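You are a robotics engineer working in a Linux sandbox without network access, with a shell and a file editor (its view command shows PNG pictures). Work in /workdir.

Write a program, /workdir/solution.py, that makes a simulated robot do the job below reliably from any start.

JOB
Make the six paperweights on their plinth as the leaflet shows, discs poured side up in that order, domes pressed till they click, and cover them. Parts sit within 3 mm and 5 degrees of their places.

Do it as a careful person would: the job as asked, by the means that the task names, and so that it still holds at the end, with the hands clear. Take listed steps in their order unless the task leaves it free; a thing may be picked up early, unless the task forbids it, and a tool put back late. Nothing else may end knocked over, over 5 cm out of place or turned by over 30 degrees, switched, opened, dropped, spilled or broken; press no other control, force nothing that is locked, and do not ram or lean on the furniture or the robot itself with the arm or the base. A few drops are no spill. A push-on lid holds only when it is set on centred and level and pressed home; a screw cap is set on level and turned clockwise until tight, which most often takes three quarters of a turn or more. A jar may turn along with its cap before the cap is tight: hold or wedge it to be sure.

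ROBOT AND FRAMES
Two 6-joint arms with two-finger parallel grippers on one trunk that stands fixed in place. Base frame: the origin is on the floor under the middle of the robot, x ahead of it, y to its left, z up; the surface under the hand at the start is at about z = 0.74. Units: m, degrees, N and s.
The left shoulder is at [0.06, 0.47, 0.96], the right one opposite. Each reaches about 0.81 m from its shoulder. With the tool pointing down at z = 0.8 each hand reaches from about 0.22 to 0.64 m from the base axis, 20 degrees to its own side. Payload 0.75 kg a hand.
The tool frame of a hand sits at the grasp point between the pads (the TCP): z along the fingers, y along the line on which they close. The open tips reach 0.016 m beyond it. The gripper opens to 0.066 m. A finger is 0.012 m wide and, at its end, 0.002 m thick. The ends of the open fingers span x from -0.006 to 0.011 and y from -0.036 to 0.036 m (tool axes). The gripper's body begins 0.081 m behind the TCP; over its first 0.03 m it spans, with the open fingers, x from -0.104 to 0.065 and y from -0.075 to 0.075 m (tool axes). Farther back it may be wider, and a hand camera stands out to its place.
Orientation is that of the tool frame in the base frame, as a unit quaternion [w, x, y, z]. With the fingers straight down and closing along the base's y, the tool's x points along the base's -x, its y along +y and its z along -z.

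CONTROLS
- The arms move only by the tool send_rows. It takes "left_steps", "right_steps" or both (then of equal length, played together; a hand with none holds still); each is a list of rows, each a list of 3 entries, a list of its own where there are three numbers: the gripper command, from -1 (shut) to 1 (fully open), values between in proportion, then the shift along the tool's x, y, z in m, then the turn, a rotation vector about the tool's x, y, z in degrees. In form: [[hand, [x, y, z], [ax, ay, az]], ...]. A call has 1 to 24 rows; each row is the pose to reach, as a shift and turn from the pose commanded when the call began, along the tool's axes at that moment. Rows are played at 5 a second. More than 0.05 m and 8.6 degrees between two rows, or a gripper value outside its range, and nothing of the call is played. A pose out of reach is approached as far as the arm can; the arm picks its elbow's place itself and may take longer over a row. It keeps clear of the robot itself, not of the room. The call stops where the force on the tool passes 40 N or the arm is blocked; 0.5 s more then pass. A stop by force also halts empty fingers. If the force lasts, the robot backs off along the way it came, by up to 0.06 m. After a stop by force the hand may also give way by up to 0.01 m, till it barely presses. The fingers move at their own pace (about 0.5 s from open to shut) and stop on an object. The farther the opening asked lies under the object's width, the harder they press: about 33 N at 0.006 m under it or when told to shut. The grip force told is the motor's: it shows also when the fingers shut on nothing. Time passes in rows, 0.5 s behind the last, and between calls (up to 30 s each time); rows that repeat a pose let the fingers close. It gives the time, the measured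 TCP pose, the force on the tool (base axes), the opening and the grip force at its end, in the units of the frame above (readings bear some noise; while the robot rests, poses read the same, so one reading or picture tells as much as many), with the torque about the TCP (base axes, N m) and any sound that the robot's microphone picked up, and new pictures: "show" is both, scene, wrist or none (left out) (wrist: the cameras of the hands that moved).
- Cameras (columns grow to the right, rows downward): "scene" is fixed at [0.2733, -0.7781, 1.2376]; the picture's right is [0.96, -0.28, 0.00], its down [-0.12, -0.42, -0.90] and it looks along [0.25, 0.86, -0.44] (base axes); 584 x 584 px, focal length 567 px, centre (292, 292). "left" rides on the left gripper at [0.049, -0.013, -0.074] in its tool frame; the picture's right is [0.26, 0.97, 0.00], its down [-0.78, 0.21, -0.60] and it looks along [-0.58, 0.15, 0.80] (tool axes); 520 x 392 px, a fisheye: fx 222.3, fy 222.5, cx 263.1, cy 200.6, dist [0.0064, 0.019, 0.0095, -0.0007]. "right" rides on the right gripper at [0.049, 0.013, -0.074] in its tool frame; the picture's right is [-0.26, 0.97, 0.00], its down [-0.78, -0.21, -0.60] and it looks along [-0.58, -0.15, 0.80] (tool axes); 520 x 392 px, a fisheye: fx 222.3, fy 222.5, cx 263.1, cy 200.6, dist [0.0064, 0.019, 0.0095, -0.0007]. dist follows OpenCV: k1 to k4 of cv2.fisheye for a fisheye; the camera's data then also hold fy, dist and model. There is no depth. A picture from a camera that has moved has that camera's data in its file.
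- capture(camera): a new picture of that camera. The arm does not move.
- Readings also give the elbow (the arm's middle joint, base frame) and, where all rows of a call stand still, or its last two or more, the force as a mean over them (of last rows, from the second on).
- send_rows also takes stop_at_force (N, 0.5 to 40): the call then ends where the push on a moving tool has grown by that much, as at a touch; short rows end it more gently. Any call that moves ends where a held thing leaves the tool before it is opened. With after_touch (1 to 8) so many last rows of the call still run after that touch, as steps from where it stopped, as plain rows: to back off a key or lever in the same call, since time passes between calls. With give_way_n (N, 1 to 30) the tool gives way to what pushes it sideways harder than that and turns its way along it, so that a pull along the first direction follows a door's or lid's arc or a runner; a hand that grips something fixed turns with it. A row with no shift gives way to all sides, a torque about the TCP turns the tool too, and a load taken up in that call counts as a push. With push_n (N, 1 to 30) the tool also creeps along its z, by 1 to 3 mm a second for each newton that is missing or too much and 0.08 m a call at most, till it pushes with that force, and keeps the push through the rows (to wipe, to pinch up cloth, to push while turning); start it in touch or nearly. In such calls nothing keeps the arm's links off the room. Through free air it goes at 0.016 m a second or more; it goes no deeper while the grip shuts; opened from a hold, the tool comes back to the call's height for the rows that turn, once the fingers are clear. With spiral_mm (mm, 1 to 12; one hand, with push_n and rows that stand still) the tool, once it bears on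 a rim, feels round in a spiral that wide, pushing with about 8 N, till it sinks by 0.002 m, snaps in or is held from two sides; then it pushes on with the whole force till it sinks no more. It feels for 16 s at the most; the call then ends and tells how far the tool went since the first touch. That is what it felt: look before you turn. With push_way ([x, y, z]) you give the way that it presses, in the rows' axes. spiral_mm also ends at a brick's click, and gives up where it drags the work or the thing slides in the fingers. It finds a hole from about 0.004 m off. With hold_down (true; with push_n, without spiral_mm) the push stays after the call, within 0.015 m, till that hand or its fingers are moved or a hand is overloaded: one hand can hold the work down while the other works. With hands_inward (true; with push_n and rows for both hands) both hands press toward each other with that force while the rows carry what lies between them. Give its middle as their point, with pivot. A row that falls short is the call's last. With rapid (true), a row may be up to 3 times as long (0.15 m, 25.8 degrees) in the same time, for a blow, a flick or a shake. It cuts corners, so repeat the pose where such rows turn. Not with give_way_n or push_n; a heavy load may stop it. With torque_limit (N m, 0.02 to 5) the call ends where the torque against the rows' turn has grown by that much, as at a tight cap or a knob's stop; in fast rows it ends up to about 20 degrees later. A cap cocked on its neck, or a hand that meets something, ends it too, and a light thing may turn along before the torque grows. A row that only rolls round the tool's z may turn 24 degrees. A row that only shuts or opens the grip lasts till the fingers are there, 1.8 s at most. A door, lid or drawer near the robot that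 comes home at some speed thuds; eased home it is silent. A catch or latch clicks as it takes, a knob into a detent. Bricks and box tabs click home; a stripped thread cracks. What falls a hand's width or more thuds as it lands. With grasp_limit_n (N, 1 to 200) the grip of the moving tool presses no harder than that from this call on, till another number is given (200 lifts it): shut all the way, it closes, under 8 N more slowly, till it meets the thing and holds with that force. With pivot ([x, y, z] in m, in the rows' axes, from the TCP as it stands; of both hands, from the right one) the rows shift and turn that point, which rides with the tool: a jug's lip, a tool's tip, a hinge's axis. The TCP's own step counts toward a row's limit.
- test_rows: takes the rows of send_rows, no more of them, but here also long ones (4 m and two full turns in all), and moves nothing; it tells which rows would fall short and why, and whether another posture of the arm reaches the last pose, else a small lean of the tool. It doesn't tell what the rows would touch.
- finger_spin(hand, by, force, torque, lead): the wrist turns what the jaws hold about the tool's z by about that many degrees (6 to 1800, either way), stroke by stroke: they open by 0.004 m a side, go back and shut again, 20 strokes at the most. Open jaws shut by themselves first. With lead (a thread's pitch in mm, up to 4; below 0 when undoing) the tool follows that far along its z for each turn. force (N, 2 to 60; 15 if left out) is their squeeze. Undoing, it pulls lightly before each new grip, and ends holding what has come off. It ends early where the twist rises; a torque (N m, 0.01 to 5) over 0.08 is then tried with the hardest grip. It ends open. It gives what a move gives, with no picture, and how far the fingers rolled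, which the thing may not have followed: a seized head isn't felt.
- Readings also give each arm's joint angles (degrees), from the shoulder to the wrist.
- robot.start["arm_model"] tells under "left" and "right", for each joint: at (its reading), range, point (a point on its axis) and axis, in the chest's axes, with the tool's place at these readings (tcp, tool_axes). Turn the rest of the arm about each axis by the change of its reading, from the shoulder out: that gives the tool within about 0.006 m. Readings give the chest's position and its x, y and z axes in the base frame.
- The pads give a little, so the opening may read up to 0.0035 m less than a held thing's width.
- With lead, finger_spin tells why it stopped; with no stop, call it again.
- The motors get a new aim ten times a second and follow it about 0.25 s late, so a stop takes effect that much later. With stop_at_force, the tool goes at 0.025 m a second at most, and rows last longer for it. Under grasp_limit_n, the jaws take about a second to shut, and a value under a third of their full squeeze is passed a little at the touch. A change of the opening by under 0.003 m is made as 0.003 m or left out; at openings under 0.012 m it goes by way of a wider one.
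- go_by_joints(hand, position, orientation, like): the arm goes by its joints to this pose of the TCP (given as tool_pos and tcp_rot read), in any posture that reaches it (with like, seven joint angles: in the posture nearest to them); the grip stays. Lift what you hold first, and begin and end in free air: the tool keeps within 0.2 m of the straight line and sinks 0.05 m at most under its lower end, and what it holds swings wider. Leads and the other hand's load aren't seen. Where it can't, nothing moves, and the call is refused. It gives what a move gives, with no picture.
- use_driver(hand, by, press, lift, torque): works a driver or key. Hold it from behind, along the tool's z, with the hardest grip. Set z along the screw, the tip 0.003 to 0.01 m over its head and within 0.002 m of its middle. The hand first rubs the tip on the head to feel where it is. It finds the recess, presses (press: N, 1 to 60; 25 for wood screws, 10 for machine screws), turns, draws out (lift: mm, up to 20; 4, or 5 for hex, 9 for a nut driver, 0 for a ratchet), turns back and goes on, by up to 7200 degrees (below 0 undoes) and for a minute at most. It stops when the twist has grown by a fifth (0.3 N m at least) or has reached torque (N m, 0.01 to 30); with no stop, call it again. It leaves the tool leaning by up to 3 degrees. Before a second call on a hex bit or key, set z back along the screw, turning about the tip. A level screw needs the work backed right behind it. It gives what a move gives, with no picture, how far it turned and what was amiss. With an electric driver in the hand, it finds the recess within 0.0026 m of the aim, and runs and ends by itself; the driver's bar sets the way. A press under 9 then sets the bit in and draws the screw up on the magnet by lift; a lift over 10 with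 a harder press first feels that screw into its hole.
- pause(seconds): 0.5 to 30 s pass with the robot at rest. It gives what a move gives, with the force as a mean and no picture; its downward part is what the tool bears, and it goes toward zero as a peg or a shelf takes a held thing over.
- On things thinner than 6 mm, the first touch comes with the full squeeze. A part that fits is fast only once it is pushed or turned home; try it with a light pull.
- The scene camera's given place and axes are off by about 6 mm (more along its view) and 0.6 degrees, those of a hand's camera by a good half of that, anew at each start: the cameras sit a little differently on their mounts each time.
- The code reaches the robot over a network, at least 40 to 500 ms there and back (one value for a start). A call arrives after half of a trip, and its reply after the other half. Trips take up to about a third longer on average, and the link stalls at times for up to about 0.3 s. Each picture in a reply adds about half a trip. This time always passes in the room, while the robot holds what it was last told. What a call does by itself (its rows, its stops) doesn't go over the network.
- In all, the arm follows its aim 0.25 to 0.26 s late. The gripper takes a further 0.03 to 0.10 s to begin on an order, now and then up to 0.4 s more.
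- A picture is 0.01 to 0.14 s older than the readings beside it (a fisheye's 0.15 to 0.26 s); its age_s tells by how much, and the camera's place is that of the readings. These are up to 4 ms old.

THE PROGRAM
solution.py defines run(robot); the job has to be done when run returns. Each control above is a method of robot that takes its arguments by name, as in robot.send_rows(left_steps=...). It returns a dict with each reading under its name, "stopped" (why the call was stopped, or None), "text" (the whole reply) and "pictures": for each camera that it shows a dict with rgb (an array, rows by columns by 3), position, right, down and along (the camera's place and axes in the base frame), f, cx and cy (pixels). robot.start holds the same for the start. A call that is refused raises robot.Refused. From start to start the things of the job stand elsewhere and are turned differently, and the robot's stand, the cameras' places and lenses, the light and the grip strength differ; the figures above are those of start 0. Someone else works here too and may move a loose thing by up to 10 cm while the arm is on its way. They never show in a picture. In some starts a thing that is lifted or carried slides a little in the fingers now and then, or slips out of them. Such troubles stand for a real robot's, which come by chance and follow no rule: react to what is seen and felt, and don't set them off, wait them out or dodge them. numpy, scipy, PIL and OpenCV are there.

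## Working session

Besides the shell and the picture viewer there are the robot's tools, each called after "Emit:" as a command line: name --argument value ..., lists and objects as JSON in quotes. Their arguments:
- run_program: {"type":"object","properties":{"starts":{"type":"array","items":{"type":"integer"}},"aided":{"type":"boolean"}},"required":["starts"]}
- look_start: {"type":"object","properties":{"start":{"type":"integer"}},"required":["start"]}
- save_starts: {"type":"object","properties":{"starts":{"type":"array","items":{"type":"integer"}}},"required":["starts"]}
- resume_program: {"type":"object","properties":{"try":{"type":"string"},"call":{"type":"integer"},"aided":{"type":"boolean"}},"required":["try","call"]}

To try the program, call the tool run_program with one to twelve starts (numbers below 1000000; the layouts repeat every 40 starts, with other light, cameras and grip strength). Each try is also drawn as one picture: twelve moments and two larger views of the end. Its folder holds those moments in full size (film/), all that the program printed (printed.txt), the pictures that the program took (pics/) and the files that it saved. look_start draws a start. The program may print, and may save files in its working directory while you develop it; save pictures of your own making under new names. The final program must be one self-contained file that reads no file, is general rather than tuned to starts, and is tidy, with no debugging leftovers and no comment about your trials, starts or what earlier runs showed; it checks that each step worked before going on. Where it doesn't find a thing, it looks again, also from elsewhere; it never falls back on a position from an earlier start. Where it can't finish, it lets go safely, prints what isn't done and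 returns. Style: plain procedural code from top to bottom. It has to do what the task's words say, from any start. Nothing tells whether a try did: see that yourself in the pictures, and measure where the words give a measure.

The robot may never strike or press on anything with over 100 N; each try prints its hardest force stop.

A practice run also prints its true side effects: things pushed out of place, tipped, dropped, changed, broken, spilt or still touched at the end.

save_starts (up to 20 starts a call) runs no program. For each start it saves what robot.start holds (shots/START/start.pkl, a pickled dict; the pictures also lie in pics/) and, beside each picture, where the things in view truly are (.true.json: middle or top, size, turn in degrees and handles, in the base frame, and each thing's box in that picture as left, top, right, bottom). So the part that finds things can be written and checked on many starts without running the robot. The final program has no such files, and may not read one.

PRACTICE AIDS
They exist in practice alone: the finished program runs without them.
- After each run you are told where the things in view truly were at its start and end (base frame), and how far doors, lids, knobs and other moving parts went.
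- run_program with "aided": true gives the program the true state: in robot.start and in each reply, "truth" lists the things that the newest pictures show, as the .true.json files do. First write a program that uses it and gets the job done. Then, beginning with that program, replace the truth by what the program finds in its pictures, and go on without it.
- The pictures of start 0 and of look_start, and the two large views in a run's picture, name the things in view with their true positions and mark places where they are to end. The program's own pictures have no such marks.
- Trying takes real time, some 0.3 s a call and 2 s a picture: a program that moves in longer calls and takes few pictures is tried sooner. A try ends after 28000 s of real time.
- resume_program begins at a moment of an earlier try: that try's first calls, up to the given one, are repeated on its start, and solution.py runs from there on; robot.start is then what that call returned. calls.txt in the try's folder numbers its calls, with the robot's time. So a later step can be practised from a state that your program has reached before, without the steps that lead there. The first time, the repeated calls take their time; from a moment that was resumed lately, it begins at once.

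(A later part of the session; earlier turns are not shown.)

```bash
cd /workdir && cat src/f_motion.py src/g_plinth_steps.py
```

```text
# ---------------------------------------------------------------- moving

def steps_between(arm, first, last):
    """Joint aims that lead from one to another, no farther apart than a row may step."""
    (pos, rot, _), (to, axes, _) = chain(arm, first), chain(arm, last)
    if np.linalg.norm(to - pos) < 0.046 and np.linalg.norm(turn_of(rot.T @ axes)) < 0.14:
        return [last]
    return steps_between(arm, first, (first + last) / 2) + steps_between(arm, (first + last) / 2, last)


def play(robot, arm, aims, grip=None, look=False, **options):
    """Send joint aims to the arm as rows. Gives the last reply."""
    arm['grip'] = arm['grip'] if grip is None else float(np.clip(grip, -1, 1))
    steps = [arm['aim']]
    for aim in aims + [aims[-1]] * 2 * look:
        steps += steps_between(arm, steps[-1], aim)
    for first in range(1, len(steps), 24):
        pos, rot, _ = chain(arm, arm['aim'])
        poses = [chain(arm, aim) for aim in steps[first:first + 24]]
        rows = [[arm['grip'], (rot.T @ (to - pos)).tolist(), np.degrees(turn_of(rot.T @ axes)).tolist()] for to, axes, _ in poses]
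        show = 'wrist' if look and first + 24 >= len(steps) else 'none'
        reply = robot.send_rows(**{arm['name'] + '_steps': rows}, show=show, **options)
        read_arm(arm, reply)
        arm['aim'] = steps[first + len(rows) - 1]
        trace(arm, reply)  #DBG
        arm['clicked'] |= 'snap' in reply['text'] or 'click' in reply['text']
        if reply['stopped']:
            arm.update(aim=arm['joints'].copy(), load=np.zeros(6), anchored=False)
            break
    if arm['held'] and (arm['opening'] < arm['held']['width'] - 6 * MM or 'left the tool' in str(reply['stopped'])):
        arm['held'] = None
        raise Slipped('a part slipped from the fingers')
    return reply


def anchor(robot, arm):
    """Command the arm's aim outright. Rows count from the commanded pose, which is not known at first or after a stop."""
    pos, rot, _ = chain(arm, arm['aim'])
    try:
        reply = robot.go_by_joints(hand=arm['name'], position=pos.tolist(), like=np.insert(arm['aim'], 2, 0.0).tolist(),
                                   orientation=np.roll(Rotation.from_matrix(rot).as_quat(), 1).tolist())
    except robot.Refused:
        note('ANCHOR REFUSED')  #DBG
        return
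    note('ANCHOR', arm['name'], np.array(reply[arm['name'] + '_joint angles'])[JOINTS] - arm['joints'])  #DBG
    read_arm(arm, reply)
    trace(arm, reply)  #DBG
    arm['anchored'] = not reply['stopped']


def leads_at(arm, joints):
    return arm['lead'] + LEAD_PER_LEVER * np.degrees(chain(arm, joints)[2][2])


def relax(robot, arm, look=False):
    """Take the push off the tool where it stands, so that it does not spring forward when it lets go."""
    arm['load'] = np.zeros(6)
    return play(robot, arm, [arm['joints'] + leads_at(arm, arm['joints']).mean(0)] * 2, look=look)


def follow(robot, arm, path, grip=None, look=False, push=None):
    """Lead the joints along a path of readings, each aimed ahead by what its friction holds back.

    With push, the tool is in touch with something and is to bear on it with that force (N, base axes).
    In free air, what the joints miss corrects their leads; a wide miss means that a row fell short.
    """
    if not arm['anchored'] and tool_pose(arm)[0][2] > FREE_AIR_Z:
        anchor(robot, arm)
    force = (0 * UP if push is None else push) + COVER_WEIGHT * UP * bool(arm['held'] and arm['held']['kind'] == 'knob')
    load = np.degrees(np.degrees(force @ chain(arm, path[-1])[2][:3]) / STIFFNESS)
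    aim, last, way, aims = arm['aim'] - arm['load'], arm['joints'], np.zeros(6), []
    run = np.zeros(6)  #DBG
    for index, joints in enumerate(path):
        moving = np.abs(joints - last) > 0.03
        run = np.where(moving & (np.sign(joints - last) != way), 0, run) + np.abs(joints - last) * moving  #DBG
        way, last = np.where(moving, np.sign(joints - last), way), np.where(moving, joints, last)
        aim = np.where(moving, joints + np.where(way > 0, *leads_at(arm, joints)), aim)
        aims.append(aim + arm['load'] + (load - arm['load']) * min(1, (index + 1) / min(3, len(path))))
    arm['load'] = load
    reply = play(robot, arm, aims, grip, look)
    miss = arm['joints'] - path[-1]
    if push is None:
        if reply['stopped']:
            raise Setback('the arm was stopped on its way')
        if np.abs(miss).max() > 1.7:
            note('DRIFT', miss)  #DBG
            arm['anchored'] = False
        else:
            arm['lead'] = arm['lead'] - 0.3 * np.clip(miss, -0.6, 0.6) * [way > 0, way < 0]
    keep('move', hand=arm['name'], joints=arm['joints'], aim=arm['aim'], way=way, run=run, free=push is None, anchored=arm['anchored'], cover=bool(np.any(force)), opening=arm['opening'], step=path[-1] - path[max(-3, -len(path))])  #DBG
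    note('   miss', miss, (chain(arm, arm['joints'])[0] - chain(arm, path[-1])[0]) @ yawed(bearing(arm, tool_pose(arm)[0])) / MM)  #DBG
    return reply


def path_through(arm, poses, stride):
    """Joint readings along straight lines through true tool poses, slowing toward the end."""
    pos, rot = tool_pose(arm)
    joints, path = arm['joints'] + arm['errors'], []
    for index, (to, axes) in enumerate(poses):
        twist = turn_of(axes @ rot.T)
        count = int(max(1, np.ceil(np.linalg.norm(to - pos) / stride), np.ceil(np.linalg.norm(twist) / 0.11)))
        shares = list(np.arange(1, count + 1) / count)
        if index == len(poses) - 1:
            shares[-1:] = [1 - 0.45 / count, 1 - 0.15 / count, 1]
        for share in shares:
            joints = solve_joints(arm, pos + share * (to - pos), turn(share * twist) @ rot, joints)
            path.append(joints - arm['errors'])
        pos, rot = to, axes
    return path


def move(robot, arm, poses, grip=None, look=False, stride=0.03, push=None):
    return follow(robot, arm, path_through(arm, poses, stride), grip, look, push)


def ease(robot, arm, point, to, look=False, push=None):
    """Take a point of the tool a short way. The elbow, which moves in jerks, stays."""
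    step = solve_point(arm, point, to, arm['joints'] + arm['errors']) - arm['errors'] - arm['joints']
    return follow(robot, arm, [arm['joints'] + share * step for share in (0.3, 0.6, 0.85, 1.0)], look=look, push=push)


def settle(robot, arm, point, to, slack):
    """Ease a point of the tool to a place till it is within the slack: outward, sideways and in height (mm)."""
    for _ in range(5):
        pos, rot = tool_pose(arm)
        if (np.abs((pos + rot @ point - to) @ yawed(bearing(arm, to))) < np.array(slack) * MM).all():
            break
        ease(robot, arm, point, to)


def travel(robot, arm, pos, rot, grip=None, look=False, height=TRAVEL_Z):
    """Go to a pose, by way of a safe height unless it is close by. The wrist rolls the way that keeps it in its range."""
    now, axes = tool_pose(arm)
    if not arm['anchored'] and now[2] < FREE_AIR_Z:
        move(robot, arm, [(within_reach(arm, at_height(now, FREE_AIR_Z + 0.015), axes), axes)], push=0 * UP)
        now, axes = tool_pose(arm)
    z = max(height * (flat_distance(now, pos) > 0.02), min(now[2], pos[2]))
    first, last = within_reach(arm, at_height(now, max(z, now[2])), axes), within_reach(arm, at_height(pos, max(z, pos[2])), rot)
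    (roll, lean), (new_roll, new_lean) = attitude(arm, now, axes), attitude(arm, pos, rot)
    count = int(max(1, np.ceil(flat_distance(now, pos) / 0.06), np.ceil(abs(new_roll - roll) / 40)))
    poses = [(first, axes)] if now[2] < z - 2 * MM else []
    for share in np.arange(1, count) / count:
        point = first + share * (last - first)
        between = roll + share * (new_roll - roll)
        slant = max(lean + share * (new_lean - lean), least_lean(arm, point, between))
        poses.append((point, pointing_down(arm, point, between, slant)))
    return move(robot, arm, poses + [(last, rot)] * bool(pos[2] < z - MM) + [(pos, rot)], grip, look)


def set_opening(robot, arm, opening, look=False, **options):
    return play(robot, arm, [arm['aim']] * 2, grip_for(opening), look, **options)


def grip_for(opening):
    return 2 * opening / FULL_OPENING - 1


def view_of(robot, arm, reply):
    """The picture that came with a reply, or else a new one."""
    picture = reply['pictures'].get(arm['name']) or robot.capture(camera=arm['name'])['pictures'][arm['name']]
    view = dict(make_view(arm, picture), reply=reply)
    keep_view(arm, view, picture, reply)  #DBG
    return view


def look_at(robot, arm, point, distance, lean=0.0, roll=0.0, ahead=5.0):
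    """Take a picture with a point in the clear part of it, below the fingers."""
    sight = np.array([-np.sin(np.radians(ahead)), 0, np.cos(np.radians(ahead))])
    for slant in np.arange(lean, 60, 4):
        rot = pointing_down(arm, point, roll, slant)
        pos = point - rot @ (arm['eye'] + distance * sight)
        if can_reach(arm, pos, rot):
            break
    return view_of(robot, arm, travel(robot, arm, pos, rot, None if arm['held'] else 1.0, look=True, height=0.86))


def park(robot, arm):
    pos = at_height(arm['base'] + [0.26, 0, 0], 0.98)
    travel(robot, arm, pos, pointing_down(arm, pos), height=0.93)


# ---------------------------------------------------------------- step 1: the plinth

def find_plinth(robot, arm, job):
    """Look for the plinth, first where it was last seen, then all over the table's middle."""
    spots = [job['plinth'][0]] if 'plinth' in job else []
    spots += [np.array([x, y, PLATE_Z]) for x, y in ((0.52, 0.02), (0.42, 0.0), (0.56, 0.1), (0.56, -0.1), (0.34, 0.0))]
    for spot in spots:
        view = look_at(robot, arm, spot, 0.31, lean=12.0)
        if 'first_view' in arm and calibrate_eye(arm, [view, arm['first_view']]):
            del arm['first_view']
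            view = view_of(robot, arm, view['reply'])
        fit = search_plinth(view, yaw_of(job['plinth'][1]) if 'plinth' in job else -90.0, job['made'])
        if fit:
            job['stand'] += 1
            record_sighting(arm, view, fit, job['stand'])
            job['plinth'] = calibrate_joints(arm)
            return
    raise Failed('the plinth was not found')


def sight_plinth(robot, arm, job, viewpoints):
    """Look at the plinth from several sides, to learn its place and the errors of the arm's joints."""
    for distance, lean, roll in viewpoints:
        pos, rot = job['plinth']
        view = look_at(robot, arm, pos, distance, lean, roll, ahead=12.0)
        spread = np.vstack([spread_of([2, 2, 2], [0, 0, 0]), spread_of([0, 0, 0], [5, 5, 5])])
        fit = fit_plinth(view, pos, rot, spread, job['made'])
        note('sight', fit['quality'], fit['count'], (fit['pos'] - pos) / MM)  #DBG
        if fit['quality'] > 0.45 and fit['count'] > 80 and flat_distance(fit['pos'], pos) < 0.02:
            record_sighting(arm, view, fit, job['stand'])
            job['plinth'] = calibrate_joints(arm)
        else:
            find_plinth(robot, arm, job)


def choose_pinch(arm, pos, rot):
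    """The tool's pose and the width for a pinch of the plate, nearly upright and in line with the pull, or None."""
    options = []
    for centre, yaw, width in BRIDGES:
        tip = pos + rot @ np.r_[centre, 0] * MM - UP * RECESS_DEPTH
        roll = wrapped(yaw_of(rot) + yaw - bearing(arm, tip), 180)
        for lean in range(0, 53, 2):
            axes = gripping(arm, tip, roll, lean)
            tcp = tip - axes @ [PAD_X + min(0.15 * lean, 5.0) * MM, 0, TIP]
            if can_reach(arm, tcp + 0.004 * outward(arm, tcp), axes, 14.0):
                cost = lean + 0.05 * abs(roll) + 0.2 * abs(tip[1] - pos[1]) / MM - 2 * width
                options.append((cost, tcp, axes, width * MM))
                break
    return min(options, key=lambda option: option[0])[1:] if options else None


def drag_path(shift, lean):
    """Steps that make up a shift of the plinth: straight back from between the boards, and sideways at the last.

    A hand that leans far draws it only part of the way.
    """
    if lean > 9:
        shift = np.array([max(shift[0], -0.1 if lean < 36 else -0.06), 0, 0])
    corner = np.array([min(0.0, shift[0] + 0.06), 0, 0])
    return [step for a, b in ((0 * UP, corner), (corner, shift))
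            for step in np.linspace(a, b, int(np.ceil(flat_distance(a, b) / 0.028)) + 1)[1:]]


def drag_plinth(robot, arm, job, goal):
    """Pinch the plinth and slide it toward a goal, with as much pull as keeps the hand on its path."""
    pos, rot = job['plinth']
    tcp, axes, width = choose_pinch(arm, pos, rot)
    view = view_of(robot, arm, travel(robot, arm, within_reach(arm, tcp + UP * 0.03, axes), axes, 1.0, look=True, height=0.86))
    fit = fit_plinth(view, pos, rot, spread_of([1, 1, 1], [3, 3, 2]), job['made'])
    note('pinch', fit['quality'], fit['count'], (fit['pos'] - pos) / MM, attitude(arm, tcp, axes), width)  #DBG
    if fit['quality'] < 0.4:
        return
    tcp = fit['pos'] + fit['rot'] @ rot.T @ (tcp - pos)
    move(robot, arm, [(tcp + UP * 0.012, axes)], grip_for(width + 0.024))
    move(robot, arm, [(tcp, axes)], stride=0.006, push=-2 * UP)
    set_opening(robot, arm, 0.0)
    start, pull = tool_pose(arm)[0], 4.5
    path = drag_path(at_height(goal - pos[:2], 0), tilt_of(-axes))
    for to in start + np.array(path + path[-1:]).reshape(-1, 3):
        if abs(arm['opening'] - width) < 6 * MM and flat_distance(to, tool_pose(arm)[0]) > 8 * MM:
            way = unit(at_height(to - tool_pose(arm)[0], 0))
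            move(robot, arm, [(to, axes)], stride=0.012, push=pull * way + UP)
            pull = float(np.clip(pull + 0.15 * (to - tool_pose(arm)[0]) @ way / MM, 0, 10))
            note('drag', (tool_pose(arm)[0] - start) / MM, pull, arm['opening'])  #DBG
    if arm['opening'] > width - 6 * MM:
        follow(robot, arm, [arm['joints']] * 3, push=0 * UP)
        set_opening(robot, arm, width + 0.018)
    now, axes = tool_pose(arm)
    job['plinth'] = (pos + at_height(now - start, 0), rot)
    move(robot, arm, [(within_reach(arm, now + UP * 0.04, axes), axes)], push=0 * UP)


def plinth_goal(pos, rot):
    """Where both hands reach all of the plinth: wholly on the table, and its recesses clear of the robot's stand."""
    on_table = TABLE_FROM + np.abs(rot[0, :2]) @ PLINTH_HALF
    off_stand = STAND_CLEARS + max((rot @ slot_centre(colour))[0] for colour in PLACES)
    return np.array([max(on_table, off_stand), np.clip(pos[1], -0.008, 0.012)])


def bring_plinth(robot, job):
    """Draw the plinth to the middle of the table's near side and calibrate both arms on it."""
    arm, other = job['arms']['left'], job['arms']['right']
    park(robot, other)
    find_plinth(robot, arm, job)
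    change = job['plinth'][0][1] < -0.015
    for attempt in range(10):
        if change:
            arm, other = other, arm
            park(robot, other)
            find_plinth(robot, arm, job)
        if len(arm['sightings']) < 3:
            sight_plinth(robot, arm, job, [(0.21, 0, 40), (0.21, 0, -40)])
        pos, rot = job['plinth']
        if flat_distance(pos, plinth_goal(pos, rot)) < 0.012 + 0.0016 * attempt:
            break
        change = choose_pinch(arm, pos, rot) is None
        if not change:
            drag_plinth(robot, arm, job, plinth_goal(pos, rot))
            find_plinth(robot, arm, job)
    else:
        raise Failed('the plinth could not be drawn within reach')
    job['plinth'] = (pos, rot if job['made'] else facing(rot, -90.0))
    job['stand'] += 1
    for hand in (arm, other):
        if hand is other:
            find_plinth(robot, hand, job)
        sight_plinth(robot, hand, job, [(0.19, 0, 55), (0.15, 0, 0), (0.19, 0, -55)])
        hand['plinth'] = job['plinth']
        park(robot, hand)
```

```bash
cd /workdir && cat src/h_parts_steps.py
```

```text
# ---------------------------------------------------------------- steps 2 to 4: taking a part

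def is_placed(arm, job, fit):
    """Whether a fit lies where a part of its kind has been put already."""
    return any(flat_distance(fit['pos'], seat_of(arm, job, fit['kind'], colour)) < 0.02
               for colour, kinds in job['made'].items() if fit['kind'] in kinds)


def is_loose(arm, job, fit, name):
    """Whether a fit from close by shows a part with this name that has no place yet.

    Faint edges will do, but not on the plinth, whose recesses and speckles can look like a part.
    """
    margin = -0.07 if not is_on(arm['plinth'], fit['pos'], 0.015) else 0.07 * (name == 'setting')
    return fit['name'] == name and is_clear(fit, margin) and not is_placed(arm, job, fit)


def pick_out(robot, arm, job, kind, name, view, spot, start):
    """Of the parts that a picture shows about a spot, the one with this name that is best taken next, or None.

    That is a clear one near start. A faint one gets a closer look; places that misled before count against it.
    """
    fits = find_parts(view, (spot + 0.04 * outward(arm, spot))[:2], kind, arm['plinth'])
    note('survey', name, [(p['name'], p['pos'] / MM, p['quality']) for p in fits if p['quality'] > 0.25])  #DBG
    for fit in fits:
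        fit['misses'] = 2 * is_placed(arm, job, fit) + sum(flat_distance(fit['pos'], pos) < 0.015 for pos in job['mistaken'])
        distance = 0 if kind == 'disc' else flat_distance(fit['pos'], start)
        fit['cost'] = fit['misses'] + (not is_clear(fit)) + 3 * distance - 2 * min(fit['quality'], CLEAR[kind] + 0.08)
    parts = [fit for fit in fits if fit['name'] == name and fit['misses'] < 2 and fit['quality'] > CLEAR[kind] - 0.12
             and flat_distance(fit['pos'], arm['base']) < 0.76 and flat_distance(fit['pos'], spot) < 0.16]
    for part in sorted(parts, key=lambda fit: fit['cost'])[:3]:
        seen_at = part['pos']
        if part['quality'] < CLEAR[kind] + 0.06 or is_on(arm['plinth'], seen_at, 0.015):
            view = look_at(robot, arm, seen_at, 0.17, lean=8.0)
            part = measure_part(view, kind, seen_at, np.eye(3), 1.5 * part['doubt'], tries=30000, slack=3.5, thorough=True)
            note('closer', part['name'], part['pos'] / MM, part['quality'], tilt_of(part['rot']))  #DBG
        if is_loose(arm, job, part, name):
            around = [fit['pos'] for fit in fits if fit['quality'] > 0.3 and flat_distance(fit['pos'], part['pos']) > 0.025]
            return dict(part, rot=part['rot'] if tilt_of(part['rot']) > 15 else np.eye(3), around=around)
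        job['mistaken'].append(seen_at)
    return None


def find_part(robot, arm, job, kind, name):
    """Look for a loose part: where it was last seen, then all over this arm's side, then once more from other angles."""
    level, lost = RIMS[kind][3] - 0.01, job.pop('last seen', None)
    spots = [np.array([x, np.sign(arm['base'][1]) * y, level]) for x, y in SEARCH_SPOTS[kind] + WIDER_SEARCH]
    for distance, roll in ((0.26, 0.0), (0.21, 35.0)):
        if lost is not None:
            view = look_at(robot, arm, at_height(lost, level), distance, 4.0, roll, ahead=8.0)
            part = pick_out(robot, arm, job, kind, name, view, lost, lost)
            if part:
                return part
        for spot in spots:
            view = look_at(robot, arm, spot, distance, 8.0, roll, ahead=0.0)
            part = pick_out(robot, arm, job, kind, name, view, spot, arm['base'])
            if part:
                return part
        job['mistaken'].clear()
    raise Failed(f'no loose {name} {"disc " * (kind == "disc")}was found')


def choose_grasp(arm, part, around, wanted_lean):
    """The tool's pose for taking a part: clear of its neighbours, near a wanted lean and, if the arm can, square to it."""
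    axis = part['rot'][:, 2]
    for share, pitch in ((1.0, 18.0), (0.6, 13.0), (0.2, 13.0)):
        tilt, options = turn(-share * turn_of(levelling(axis))), []
        for roll in range(-90, 91, 15):
            for lean in range(-20, 65, 2):
                rot = tilt @ gripping(arm, part['pos'], roll, lean)
                slant = np.radians(tilt_of(-part['rot'].T @ rot))
                height = TIP_HEIGHT[part['kind']] + (3.5 * np.cos(slant) + 4.5 * np.sin(slant)) * MM
                pos = part['pos'] + axis * height - rot @ [PAD_X, 0, TIP - 3.5 * MM]
                tips = [pos + rot @ [PAD_X, side * (WIDTH[part['kind']] / 2 + 10 * MM), TIP] for side in (-1, 1)]
                if can_reach(arm, pos + MM * outward(arm, pos), rot, pitch):
                    crowding = sum(max(0, 0.033 - flat_distance(tip, other)) for tip in tips for other in around) / MM
                    banking = (abs(tips[0][2] - tips[1][2]) + abs((tips[0] - tips[1]) @ axis)) / MM
                    options.append((abs(lean - wanted_lean) + 0.06 * abs(roll) + 3 * crowding + 1.5 * banking, pos, rot))
        if options:
            return min(options, key=lambda option: option[0])[1:]
    raise Setback(f'a {part["kind"]} is out of reach')


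def neighbours(arm, job, part):
    """The middles of what may be in the fingers' way: other parts, the plinth's sides, and what they met before."""
    pos, rot = arm['plinth']
    places = [other['pos'] for other in parts_on(pos, rot, job['made']) if other['kind'] == 'setting'
              and flat_distance(other['pos'], part['pos']) > 0.012]
    if part['pos'][2] < PLATE_Z - 9 * MM:
        places += list(pos + box_edges(PLINTH_HALF - 0.012, 0, (9, 6))[:, :3] @ rot.T)
    return places + part.get('around', []) + job['in the way']


def take(robot, arm, job, part, wanted_lean):
    """Measure a part from close by and grip it by its sides."""
    kind, name, around = part['kind'], part['name'], neighbours(arm, job, part)
    for _ in range(4):
        job['last seen'] = part['pos']
        job['mistaken'].append(part['pos'])
        pos, rot = choose_grasp(arm, part, around, wanted_lean)
        above = within_reach(arm, pos + 0.03 * part['rot'][:, 2], rot)
        view = view_of(robot, arm, travel(robot, arm, above, rot, 1.0, look=True))
        fit = measure_part(view, kind, part['pos'], part['rot'], part['doubt'], tries=30000, slack=3.2, thorough=True)
        note('hover', fit['name'], fit['quality'], fit['count'], (fit['pos'] - part['pos']) / MM, fit['pos'] / MM, 'tilt', tilt_of(fit['rot']), attitude(arm, pos, rot))  #DBG
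        keep('hover', fit=fit)  #DBG
        if not is_loose(arm, job, fit, name):
            raise Setback(f'the {kind} is not where it was seen')
        job['mistaken'].pop()
        fit['rot'] = fit['rot'] if tilt_of(fit['rot']) > 5 else np.eye(3)
        shift = fit['pos'] - part['pos']
        settled = flat_distance(shift, UP) < 6 * MM and abs(shift[2]) < 12 * MM and tilt_of(part['rot'].T @ fit['rot']) < 5
        pos, part = pos + shift, dict(fit, doubt=fit['doubt'] / 2)
        if settled:
            break
    move(robot, arm, [(pos + 9 * MM * part['rot'][:, 2], rot)], grip_for(WIDTH[kind] + 14 * MM), stride=0.012)
    settle(robot, arm, np.zeros(3), pos, (2.0, 2.5, 1.0 if kind == 'disc' else 1.5))
    if tool_pose(arm)[0][2] > pos[2] + 2.8 * MM:
        job['in the way'] += [pos + rot @ [PAD_X, side * (WIDTH[kind] / 2 + 20 * MM), TIP] for side in (-1, 1)]
        move(robot, arm, [(above, rot)], stride=0.012)
        raise Setback(f'the fingers do not get down beside the {kind}')
    set_opening(robot, arm, 0.0)
    now, axes = tool_pose(arm)
    note('shut', axes.T @ (now - pos) / MM, arm['opening'] / MM, 'plan', axes.T @ (part['pos'] - now) / MM)  #DBG
    if not -4.5 * MM < arm['opening'] - WIDTH[kind] < 2 * MM:
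        set_opening(robot, arm, min(max(arm['opening'], WIDTH[kind]) + 10 * MM, FULL_OPENING))
        move(robot, arm, [(above, rot)], stride=0.012)
        raise Setback(f'the {kind} was not gripped')
    place, axis = np.array([part['pos'] - now, part['rot'][:, 2]]) @ axes * [1, 0, 1]      # the pads centre and square it
    arm['held'] = dict(kind=kind, pos=place, rot=turn([0, np.arctan2(axis[0], axis[2]), 0]), width=arm['opening'])
    arm['clicked'] = False


def held_pose(arm):
    pos, rot = tool_pose(arm)
    return pos + rot @ arm['held']['pos'], rot @ arm['held']['rot']


def let_go(robot, arm):
    """Open the fingers, no farther than needed, and draw them clear."""
    opening = min(arm['opening'] + (4 if arm['held']['kind'] == 'disc' else 10) * MM, FULL_OPENING)
    arm['held'] = None
    set_opening(robot, arm, opening)
    pos, rot = tool_pose(arm)
    move(robot, arm, [(within_reach(arm, pos + 0.02 * UP, rot), rot)], stride=0.01)


def put_aside(robot, arm, job):
    """Set the held part down on the bare table near the arm, from where it can be taken with a better grip."""
    held, spot = arm['held'], np.array([0.335, np.sign(arm['base'][1]) * 0.215, TABLE_Z])
    lean = min((lean for lean in range(-10, 30) if can_reach(arm, spot + 0.02 * UP, gripping(arm, spot, 0, lean), 17.0)),
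               key=lambda lean: tilt_of(gripping(arm, spot, 0, lean) @ held['rot']))
    rot = gripping(arm, spot, 0, lean)
    rim = WIDTH[held['kind']] / 2 * np.sin(np.radians(tilt_of(rot @ held['rot'])))
    pos = spot + rim * UP - rot @ held['pos']
    travel(robot, arm, pos + 0.012 * UP, rot)
    ease(robot, arm, np.zeros(3), pos - MM * UP, push=0 * UP)
    relax(robot, arm)
    job['last seen'] = spot
    let_go(robot, arm)


# ---------------------------------------------------------------- steps 2 to 4: placing it

def seat_of(arm, job, kind, colour):
    """Where the middle of a part's underside belongs."""
    pos, rot = arm['plinth']
    return pos + rot @ job['feet'].get(colour, slot_centre(colour)) + (SEAT_HEIGHT[kind] - RECESS_DEPTH) * UP


def refit_plinth(view, arm, made):
    """Correct the plinth's pose, as this arm knows it, by a picture from close by."""
    fit = fit_plinth(view, *arm['plinth'], spread_of([0.5, 0.5, 0.8], [2.5, 2.5, 1.5]), made)
    note('   plinth', fit['quality'], fit['count'], (fit['pos'] - arm['plinth'][0]) / MM, 'tilt', tilt_of(fit['rot']))  #DBG
    DBG['plinth'] = fit  #DBG
    if fit['quality'] < 0.37 or fit['count'] < 30:
        raise PlinthMoved('the plinth is not where it was seen')
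    arm['plinth'] = (fit['pos'], fit['rot'])


def fit_foot(view, arm, job, kind, colour):
    """Measure where in its recess a setting stands, be it empty or filled."""
    pos, rot = arm['plinth']
    others = [part for part in parts_on(pos, rot, job['made']) if part['colour'] != colour]
    foot = pos + rot @ slot_centre(colour) - RECESS_DEPTH * UP
    fit = fit_part(view, kind, foot, rot, spread_of([0, 0, 0], [1.2, 1.2, 0]), others, RECESS_DEPTH)
    job['feet'][colour] = at_height(rot.T @ (fit['pos'] - pos), 0)
    note('   foot', fit['quality'], fit['count'], (fit['pos'] - foot) / MM)  #DBG


def sight_seat(robot, arm, job, colour, reply):
    """Measure in one picture how the part sits in the fingers and where the plinth is. Gives the part's seat."""
    view, kind = view_of(robot, arm, reply), arm['held']['kind']
    pos, rot = view['tool_pos'], view['tool_rot']
    fit = fit_part(view, kind, *held_pose(arm), spread_of([1, 5, 0], [2, 0.7, 2], rot), masked=False)
    if fit['quality'] < CLEAR[kind] + 0.05:
        fit = fit_part(view, kind, *held_pose(arm), spread_of([2, 15, 0], [4, 1, 4], rot), tries=24000, masked=False)
    note('   held', fit['quality'], fit['count'], rot.T @ (fit['pos'] - pos) / MM, 'tilt', np.degrees(turn_of(levelling(fit['rot'][:, 2]))) @ rot)  #DBG
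    arm['held'].update(pos=rot.T @ (fit['pos'] - pos), rot=rot.T @ fit['rot'])
    view['free'] = free_pixels(view, arm['held'])
    refit_plinth(view, arm, job['made'])
    if kind == 'disc':
        fit_foot(view, arm, job, 'setting', colour)
    note('gap', kind, colour, (fit['pos'] - seat_of(arm, job, kind, colour)) @ yawed(bearing(arm, fit['pos'])) / MM)  #DBG
    keep('gap', fits=[fit, DBG['plinth']])  #DBG
    return seat_of(arm, job, kind, colour)


def carrying_pose(arm, point, tipping):
    """The tool's pose that holds the middle of the part's underside at a point, its near edge tipped down."""
    rot = gripping(arm, point)
    rot = turn(np.radians(tipping) * np.cross(outward(arm, point), UP)) @ levelling(rot @ arm['held']['rot'][:, 2]) @ rot
    return point - rot @ arm['held']['pos'], rot


def choose_tipping(arm, seat):
    """Whether the held part's near or far edge goes first: the one that leaves the hand leaning just a little."""
    options = []
    for tipping in (TIPPING, -TIPPING):
        pos, rot = carrying_pose(arm, seat + 0.02 * UP, tipping)
        if can_reach(arm, pos, rot, 17.0) and can_reach(arm, pos - 0.02 * UP, rot, 17.0) and tilt_of(-rot) < 23:
            options.append((abs(attitude(arm, pos, rot)[1] - 7), tipping))
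    if not options:
        raise BadGrip(f'the {arm["held"]["kind"]} needs another grip')
    return min(options)[1]


def insert(robot, arm, job, colour):
    """Land the tipped part a little off its seat, and slide it till its low edge meets the seat's wall."""
    kind = arm['held']['kind']
    mouth = MOUTH_HEIGHT[kind] - SEAT_HEIGHT[kind]
    seat = seat_of(arm, job, kind, colour)
    for _ in range(3):
        tipping = choose_tipping(arm, seat)
        way = outward(arm, seat) * np.sign(tipping) * (1 if kind == 'dome' else -1)
        reply = travel(robot, arm, *carrying_pose(arm, seat - 3 * MM * way + (mouth + 22 * MM) * UP, tipping), look=True)
        seat = sight_seat(robot, arm, job, colour, reply)
        if choose_tipping(arm, seat) != tipping:
            continue
        start = seat - 3 * MM * way + (mouth + 8 * MM) * UP
        move(robot, arm, [carrying_pose(arm, start, tipping)], stride=0.006)
        settle(robot, arm, arm['held']['pos'], start, (2.0, 1.2, 3.0))
        note('start', tipping, attitude(arm, *tool_pose(arm)), (held_pose(arm)[0] - seat) @ yawed(bearing(arm, seat)) / MM)  #DBG
        ease(robot, arm, arm['held']['pos'], at_height(start, seat[2] + mouth - min(3, STROKES[kind][0][1]) * MM), push=0 * UP)
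        for slide, sink in STROKES[kind]:
            ease(robot, arm, arm['held']['pos'], seat + slide * MM * way + (mouth - sink * MM) * UP, push=0 * UP)
            seat = sight_seat(robot, arm, job, colour, relax(robot, arm, look=True))
            pos, rot = held_pose(arm)
            along, middle = (pos - seat) @ way, seat[2] + mouth - pos[2]
            edge = middle + WIDTH[kind] / 2 * np.sin(np.radians(tilt_of(rot)))
            depth, (least_depth, least_along, slack) = middle if kind == 'dome' else edge, np.array(READY[kind]) * MM
            note('stroke', slide, 'along', (pos - seat) @ way / MM, 'off', flat_distance(pos, seat) / MM, 'depth', depth / MM, 'tilt', tilt_of(rot))  #DBG
            if depth > least_depth and along > least_along and flat_distance(pos, seat) < slack:
                return
            if along > (slack if edge > 3.5 * MM else 2.5 * MM):
                break
    raise BadGrip(f'the {kind} does not go in')


def look_at_seat(robot, arm, job, kind, colour, roll):
    """Fit the part at a seat from a little aside. Gives the fit, and whether it sits level and at its depth."""
    seat = seat_of(arm, job, kind, colour)
    pos = seat + 0.062 * UP + 0.012 * outward(arm, seat)
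    rot = pointing_down(arm, seat, roll, max(14, least_lean(arm, pos, roll)))
    view = view_of(robot, arm, travel(robot, arm, pos, rot, 1.0, look=True))
    made = dict(job['made'], **{colour: job['made'].get(colour, []) + [kind]})
    refit_plinth(view, arm, made)
    seat, rot = seat_of(arm, job, kind, colour), arm['plinth'][1]
    others = [part for part in parts_on(*arm['plinth'], made) if part['colour'] != colour]
    above, margin, aside, height, tilt = SEATED[kind]
    level = fit_part(view, kind, seat, rot, spread_of([0, 0, 0], [1.2, 1.2, 0.5]), others, above * MM)
    free = fit_part(view, kind, seat + 3 * MM * UP, rot, spread_of([7, 7, 0], [3, 3, 3]), others, above * MM, tries=24000)
    fit = level if level['quality'] > max(free['quality'] - margin, CLEAR[kind]) else free
    fit.update(name=name_part(view, fit), doubt=2 * MM * unit(seat - view['pos']))
    seated = (is_clear(fit) and flat_distance(fit['pos'], seat) < aside * MM
              and fit['pos'][2] - seat[2] < height * MM and tilt_of(rot.T @ fit['rot']) < tilt)
    note('placed', seated, kind, colour, fit['name'], *[(f['quality'], f['count'], rot.T @ (f['pos'] - seat) / MM, tilt_of(rot.T @ f['rot'])) for f in (level, free)])  #DBG
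    keep('placed', fits=[fit, DBG['plinth']])  #DBG
    if seated and kind != 'dome':
        fit_foot(view, arm, job, 'filled' if kind == 'disc' else kind, colour)
    return fit, seated


def touch_top(robot, arm, top):
    """Bring the shut fingertips down on a point."""
    rot = pointing_down(arm, top, 0, least_lean(arm, top + TIP * UP) + 3)
    move(robot, arm, [(top + 11.5 * MM * UP - rot @ FINGERTIPS, rot)], -1.0, stride=0.008)
    settle(robot, arm, FINGERTIPS, top + 6.5 * MM * UP, (1.5, 1.5, 3.0))
    return ease(robot, arm, FINGERTIPS, top - 1.5 * MM * UP, push=0 * UP)


def press_dome(robot, arm, dome):
    """Press on a dome's top, harder by steps, till it clicks."""
    reply = touch_top(robot, arm, dome['pos'] + 22 * MM * dome['rot'][:, 2])
    for force in (6, 11, 16, 20, 24, 27):
        if arm['clicked'] or reply['stopped']:
            break
        reply = follow(robot, arm, [arm['joints']] * 4, push=-force * UP)
        note('press', force, (tool_pose(arm)[0] + tool_pose(arm)[1] @ FINGERTIPS - dome['pos']) @ yawed(bearing(arm, dome['pos'])) / MM, reply[arm['name'] + '_contact_force'])  #DBG
    follow(robot, arm, [arm['joints']] * 3, push=0 * UP)


def nudge_disc(robot, arm, disc, colour):
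    """Slide a disc that has caught on its setting's rim toward the middle of the recess, with the fingertips on it."""
    pos, rot = arm['plinth']
    top = disc['pos'] + 7 * MM * disc['rot'][:, 2]
    shift = at_height(pos + rot @ slot_centre(colour) - disc['pos'], 0)
    touch_top(robot, arm, top)
    start = tool_pose(arm)[0]
    for beyond in (2, 5, 8):
        ease(robot, arm, FINGERTIPS, top + shift + beyond * MM * unit(shift) - 2 * MM * UP, push=0.5 * unit(shift))
        note('nudge', shift / MM, (tool_pose(arm)[0] - start) / MM, (tool_pose(arm)[0] + tool_pose(arm)[1] @ FINGERTIPS - top) / MM)  #DBG
        if (tool_pose(arm)[0] - start - shift) @ unit(shift) > 0:
            break
    relax(robot, arm)


def finish_part(robot, arm, job, kind, colour):
    """See from several sides that a part sits in its place; press a dome home, and free a disc that has caught.

    Gives whether that is done, and else the part if it lies close by.
    """
    name = colour if kind == 'disc' else kind
    for looks, roll in enumerate((0, 30, -30, 0, 30, -30)):
        fit, seated = look_at_seat(robot, arm, job, kind, colour, roll)
        found = is_clear(fit) and fit['name'] == name
        if found and seated and kind == 'dome' and not arm['clicked']:
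            press_dome(robot, arm, fit)
        if found and seated and (kind != 'dome' or arm['clicked']):
            return True, None
        if found and kind == 'disc' and looks > 0:
            nudge_disc(robot, arm, fit, colour)
        elif looks > 1:
            break
    return False, fit if found and kind != 'disc' else None


def add_part(robot, arm, job, kind, colour):
    """Fetch a part and put it in its place; after a setback, go on from how things then stand."""
    name = colour if kind == 'disc' else kind
    job['mistaken'], job['in the way'], trouble, at_seat, stray = [], [], None, False, None
    for _ in range(14):
        note('=====', kind, colour)  #DBG
        keep('state', job=job, kind=kind, colour=colour, call=DBG['call'])  #DBG
        try:
            if isinstance(trouble, PlinthMoved):
                follow_plinth(robot, arm, job)
            if isinstance(trouble, BadGrip):
                put_aside(robot, arm, job)
            seat, trouble = seat_of(arm, job, kind, colour), None
            if not at_seat:
                if not arm['held']:
                    part, stray = stray or find_part(robot, arm, job, kind, name), None
                    take(robot, arm, job, part, max(0, least_lean(arm, seat + 0.015 * UP) - 6))
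                insert(robot, arm, job, colour)
                at_seat = True
                let_go(robot, arm)
            done, stray = finish_part(robot, arm, job, kind, colour)
            if done:
                job['made'].setdefault(colour, []).append(kind)
                job.pop('last seen', None)
                return
            job['last seen'], at_seat = seat, False
        except Slipped as slip:
            note('SLIP', tool_pose(arm)[0] / MM)  #DBG
            trouble, job['last seen'] = slip, tool_pose(arm)[0]
            at_seat = flat_distance(job['last seen'], seat_of(arm, job, kind, colour)) < 0.02
        except Setback as setback:
            note('SETBACK', setback)  #DBG
            trouble = setback
    raise Failed(f'the {kind} of the {colour} paperweight could not be placed')


def follow_plinth(robot, arm, job):
    """Find the plinth anew, and draw it back if it has left the place that both hands reach."""
    if arm['held'] and arm['held']['kind'] == 'knob':
        set_cover_aside(robot, arm, job)
    find_plinth(robot, arm, job)
    arm['plinth'] = job['plinth']
    if flat_distance(job['plinth'][0], plinth_goal(*job['plinth'])) > 0.025:
        if arm['held']:
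            put_aside(robot, arm, job)
        bring_plinth(robot, job)
```

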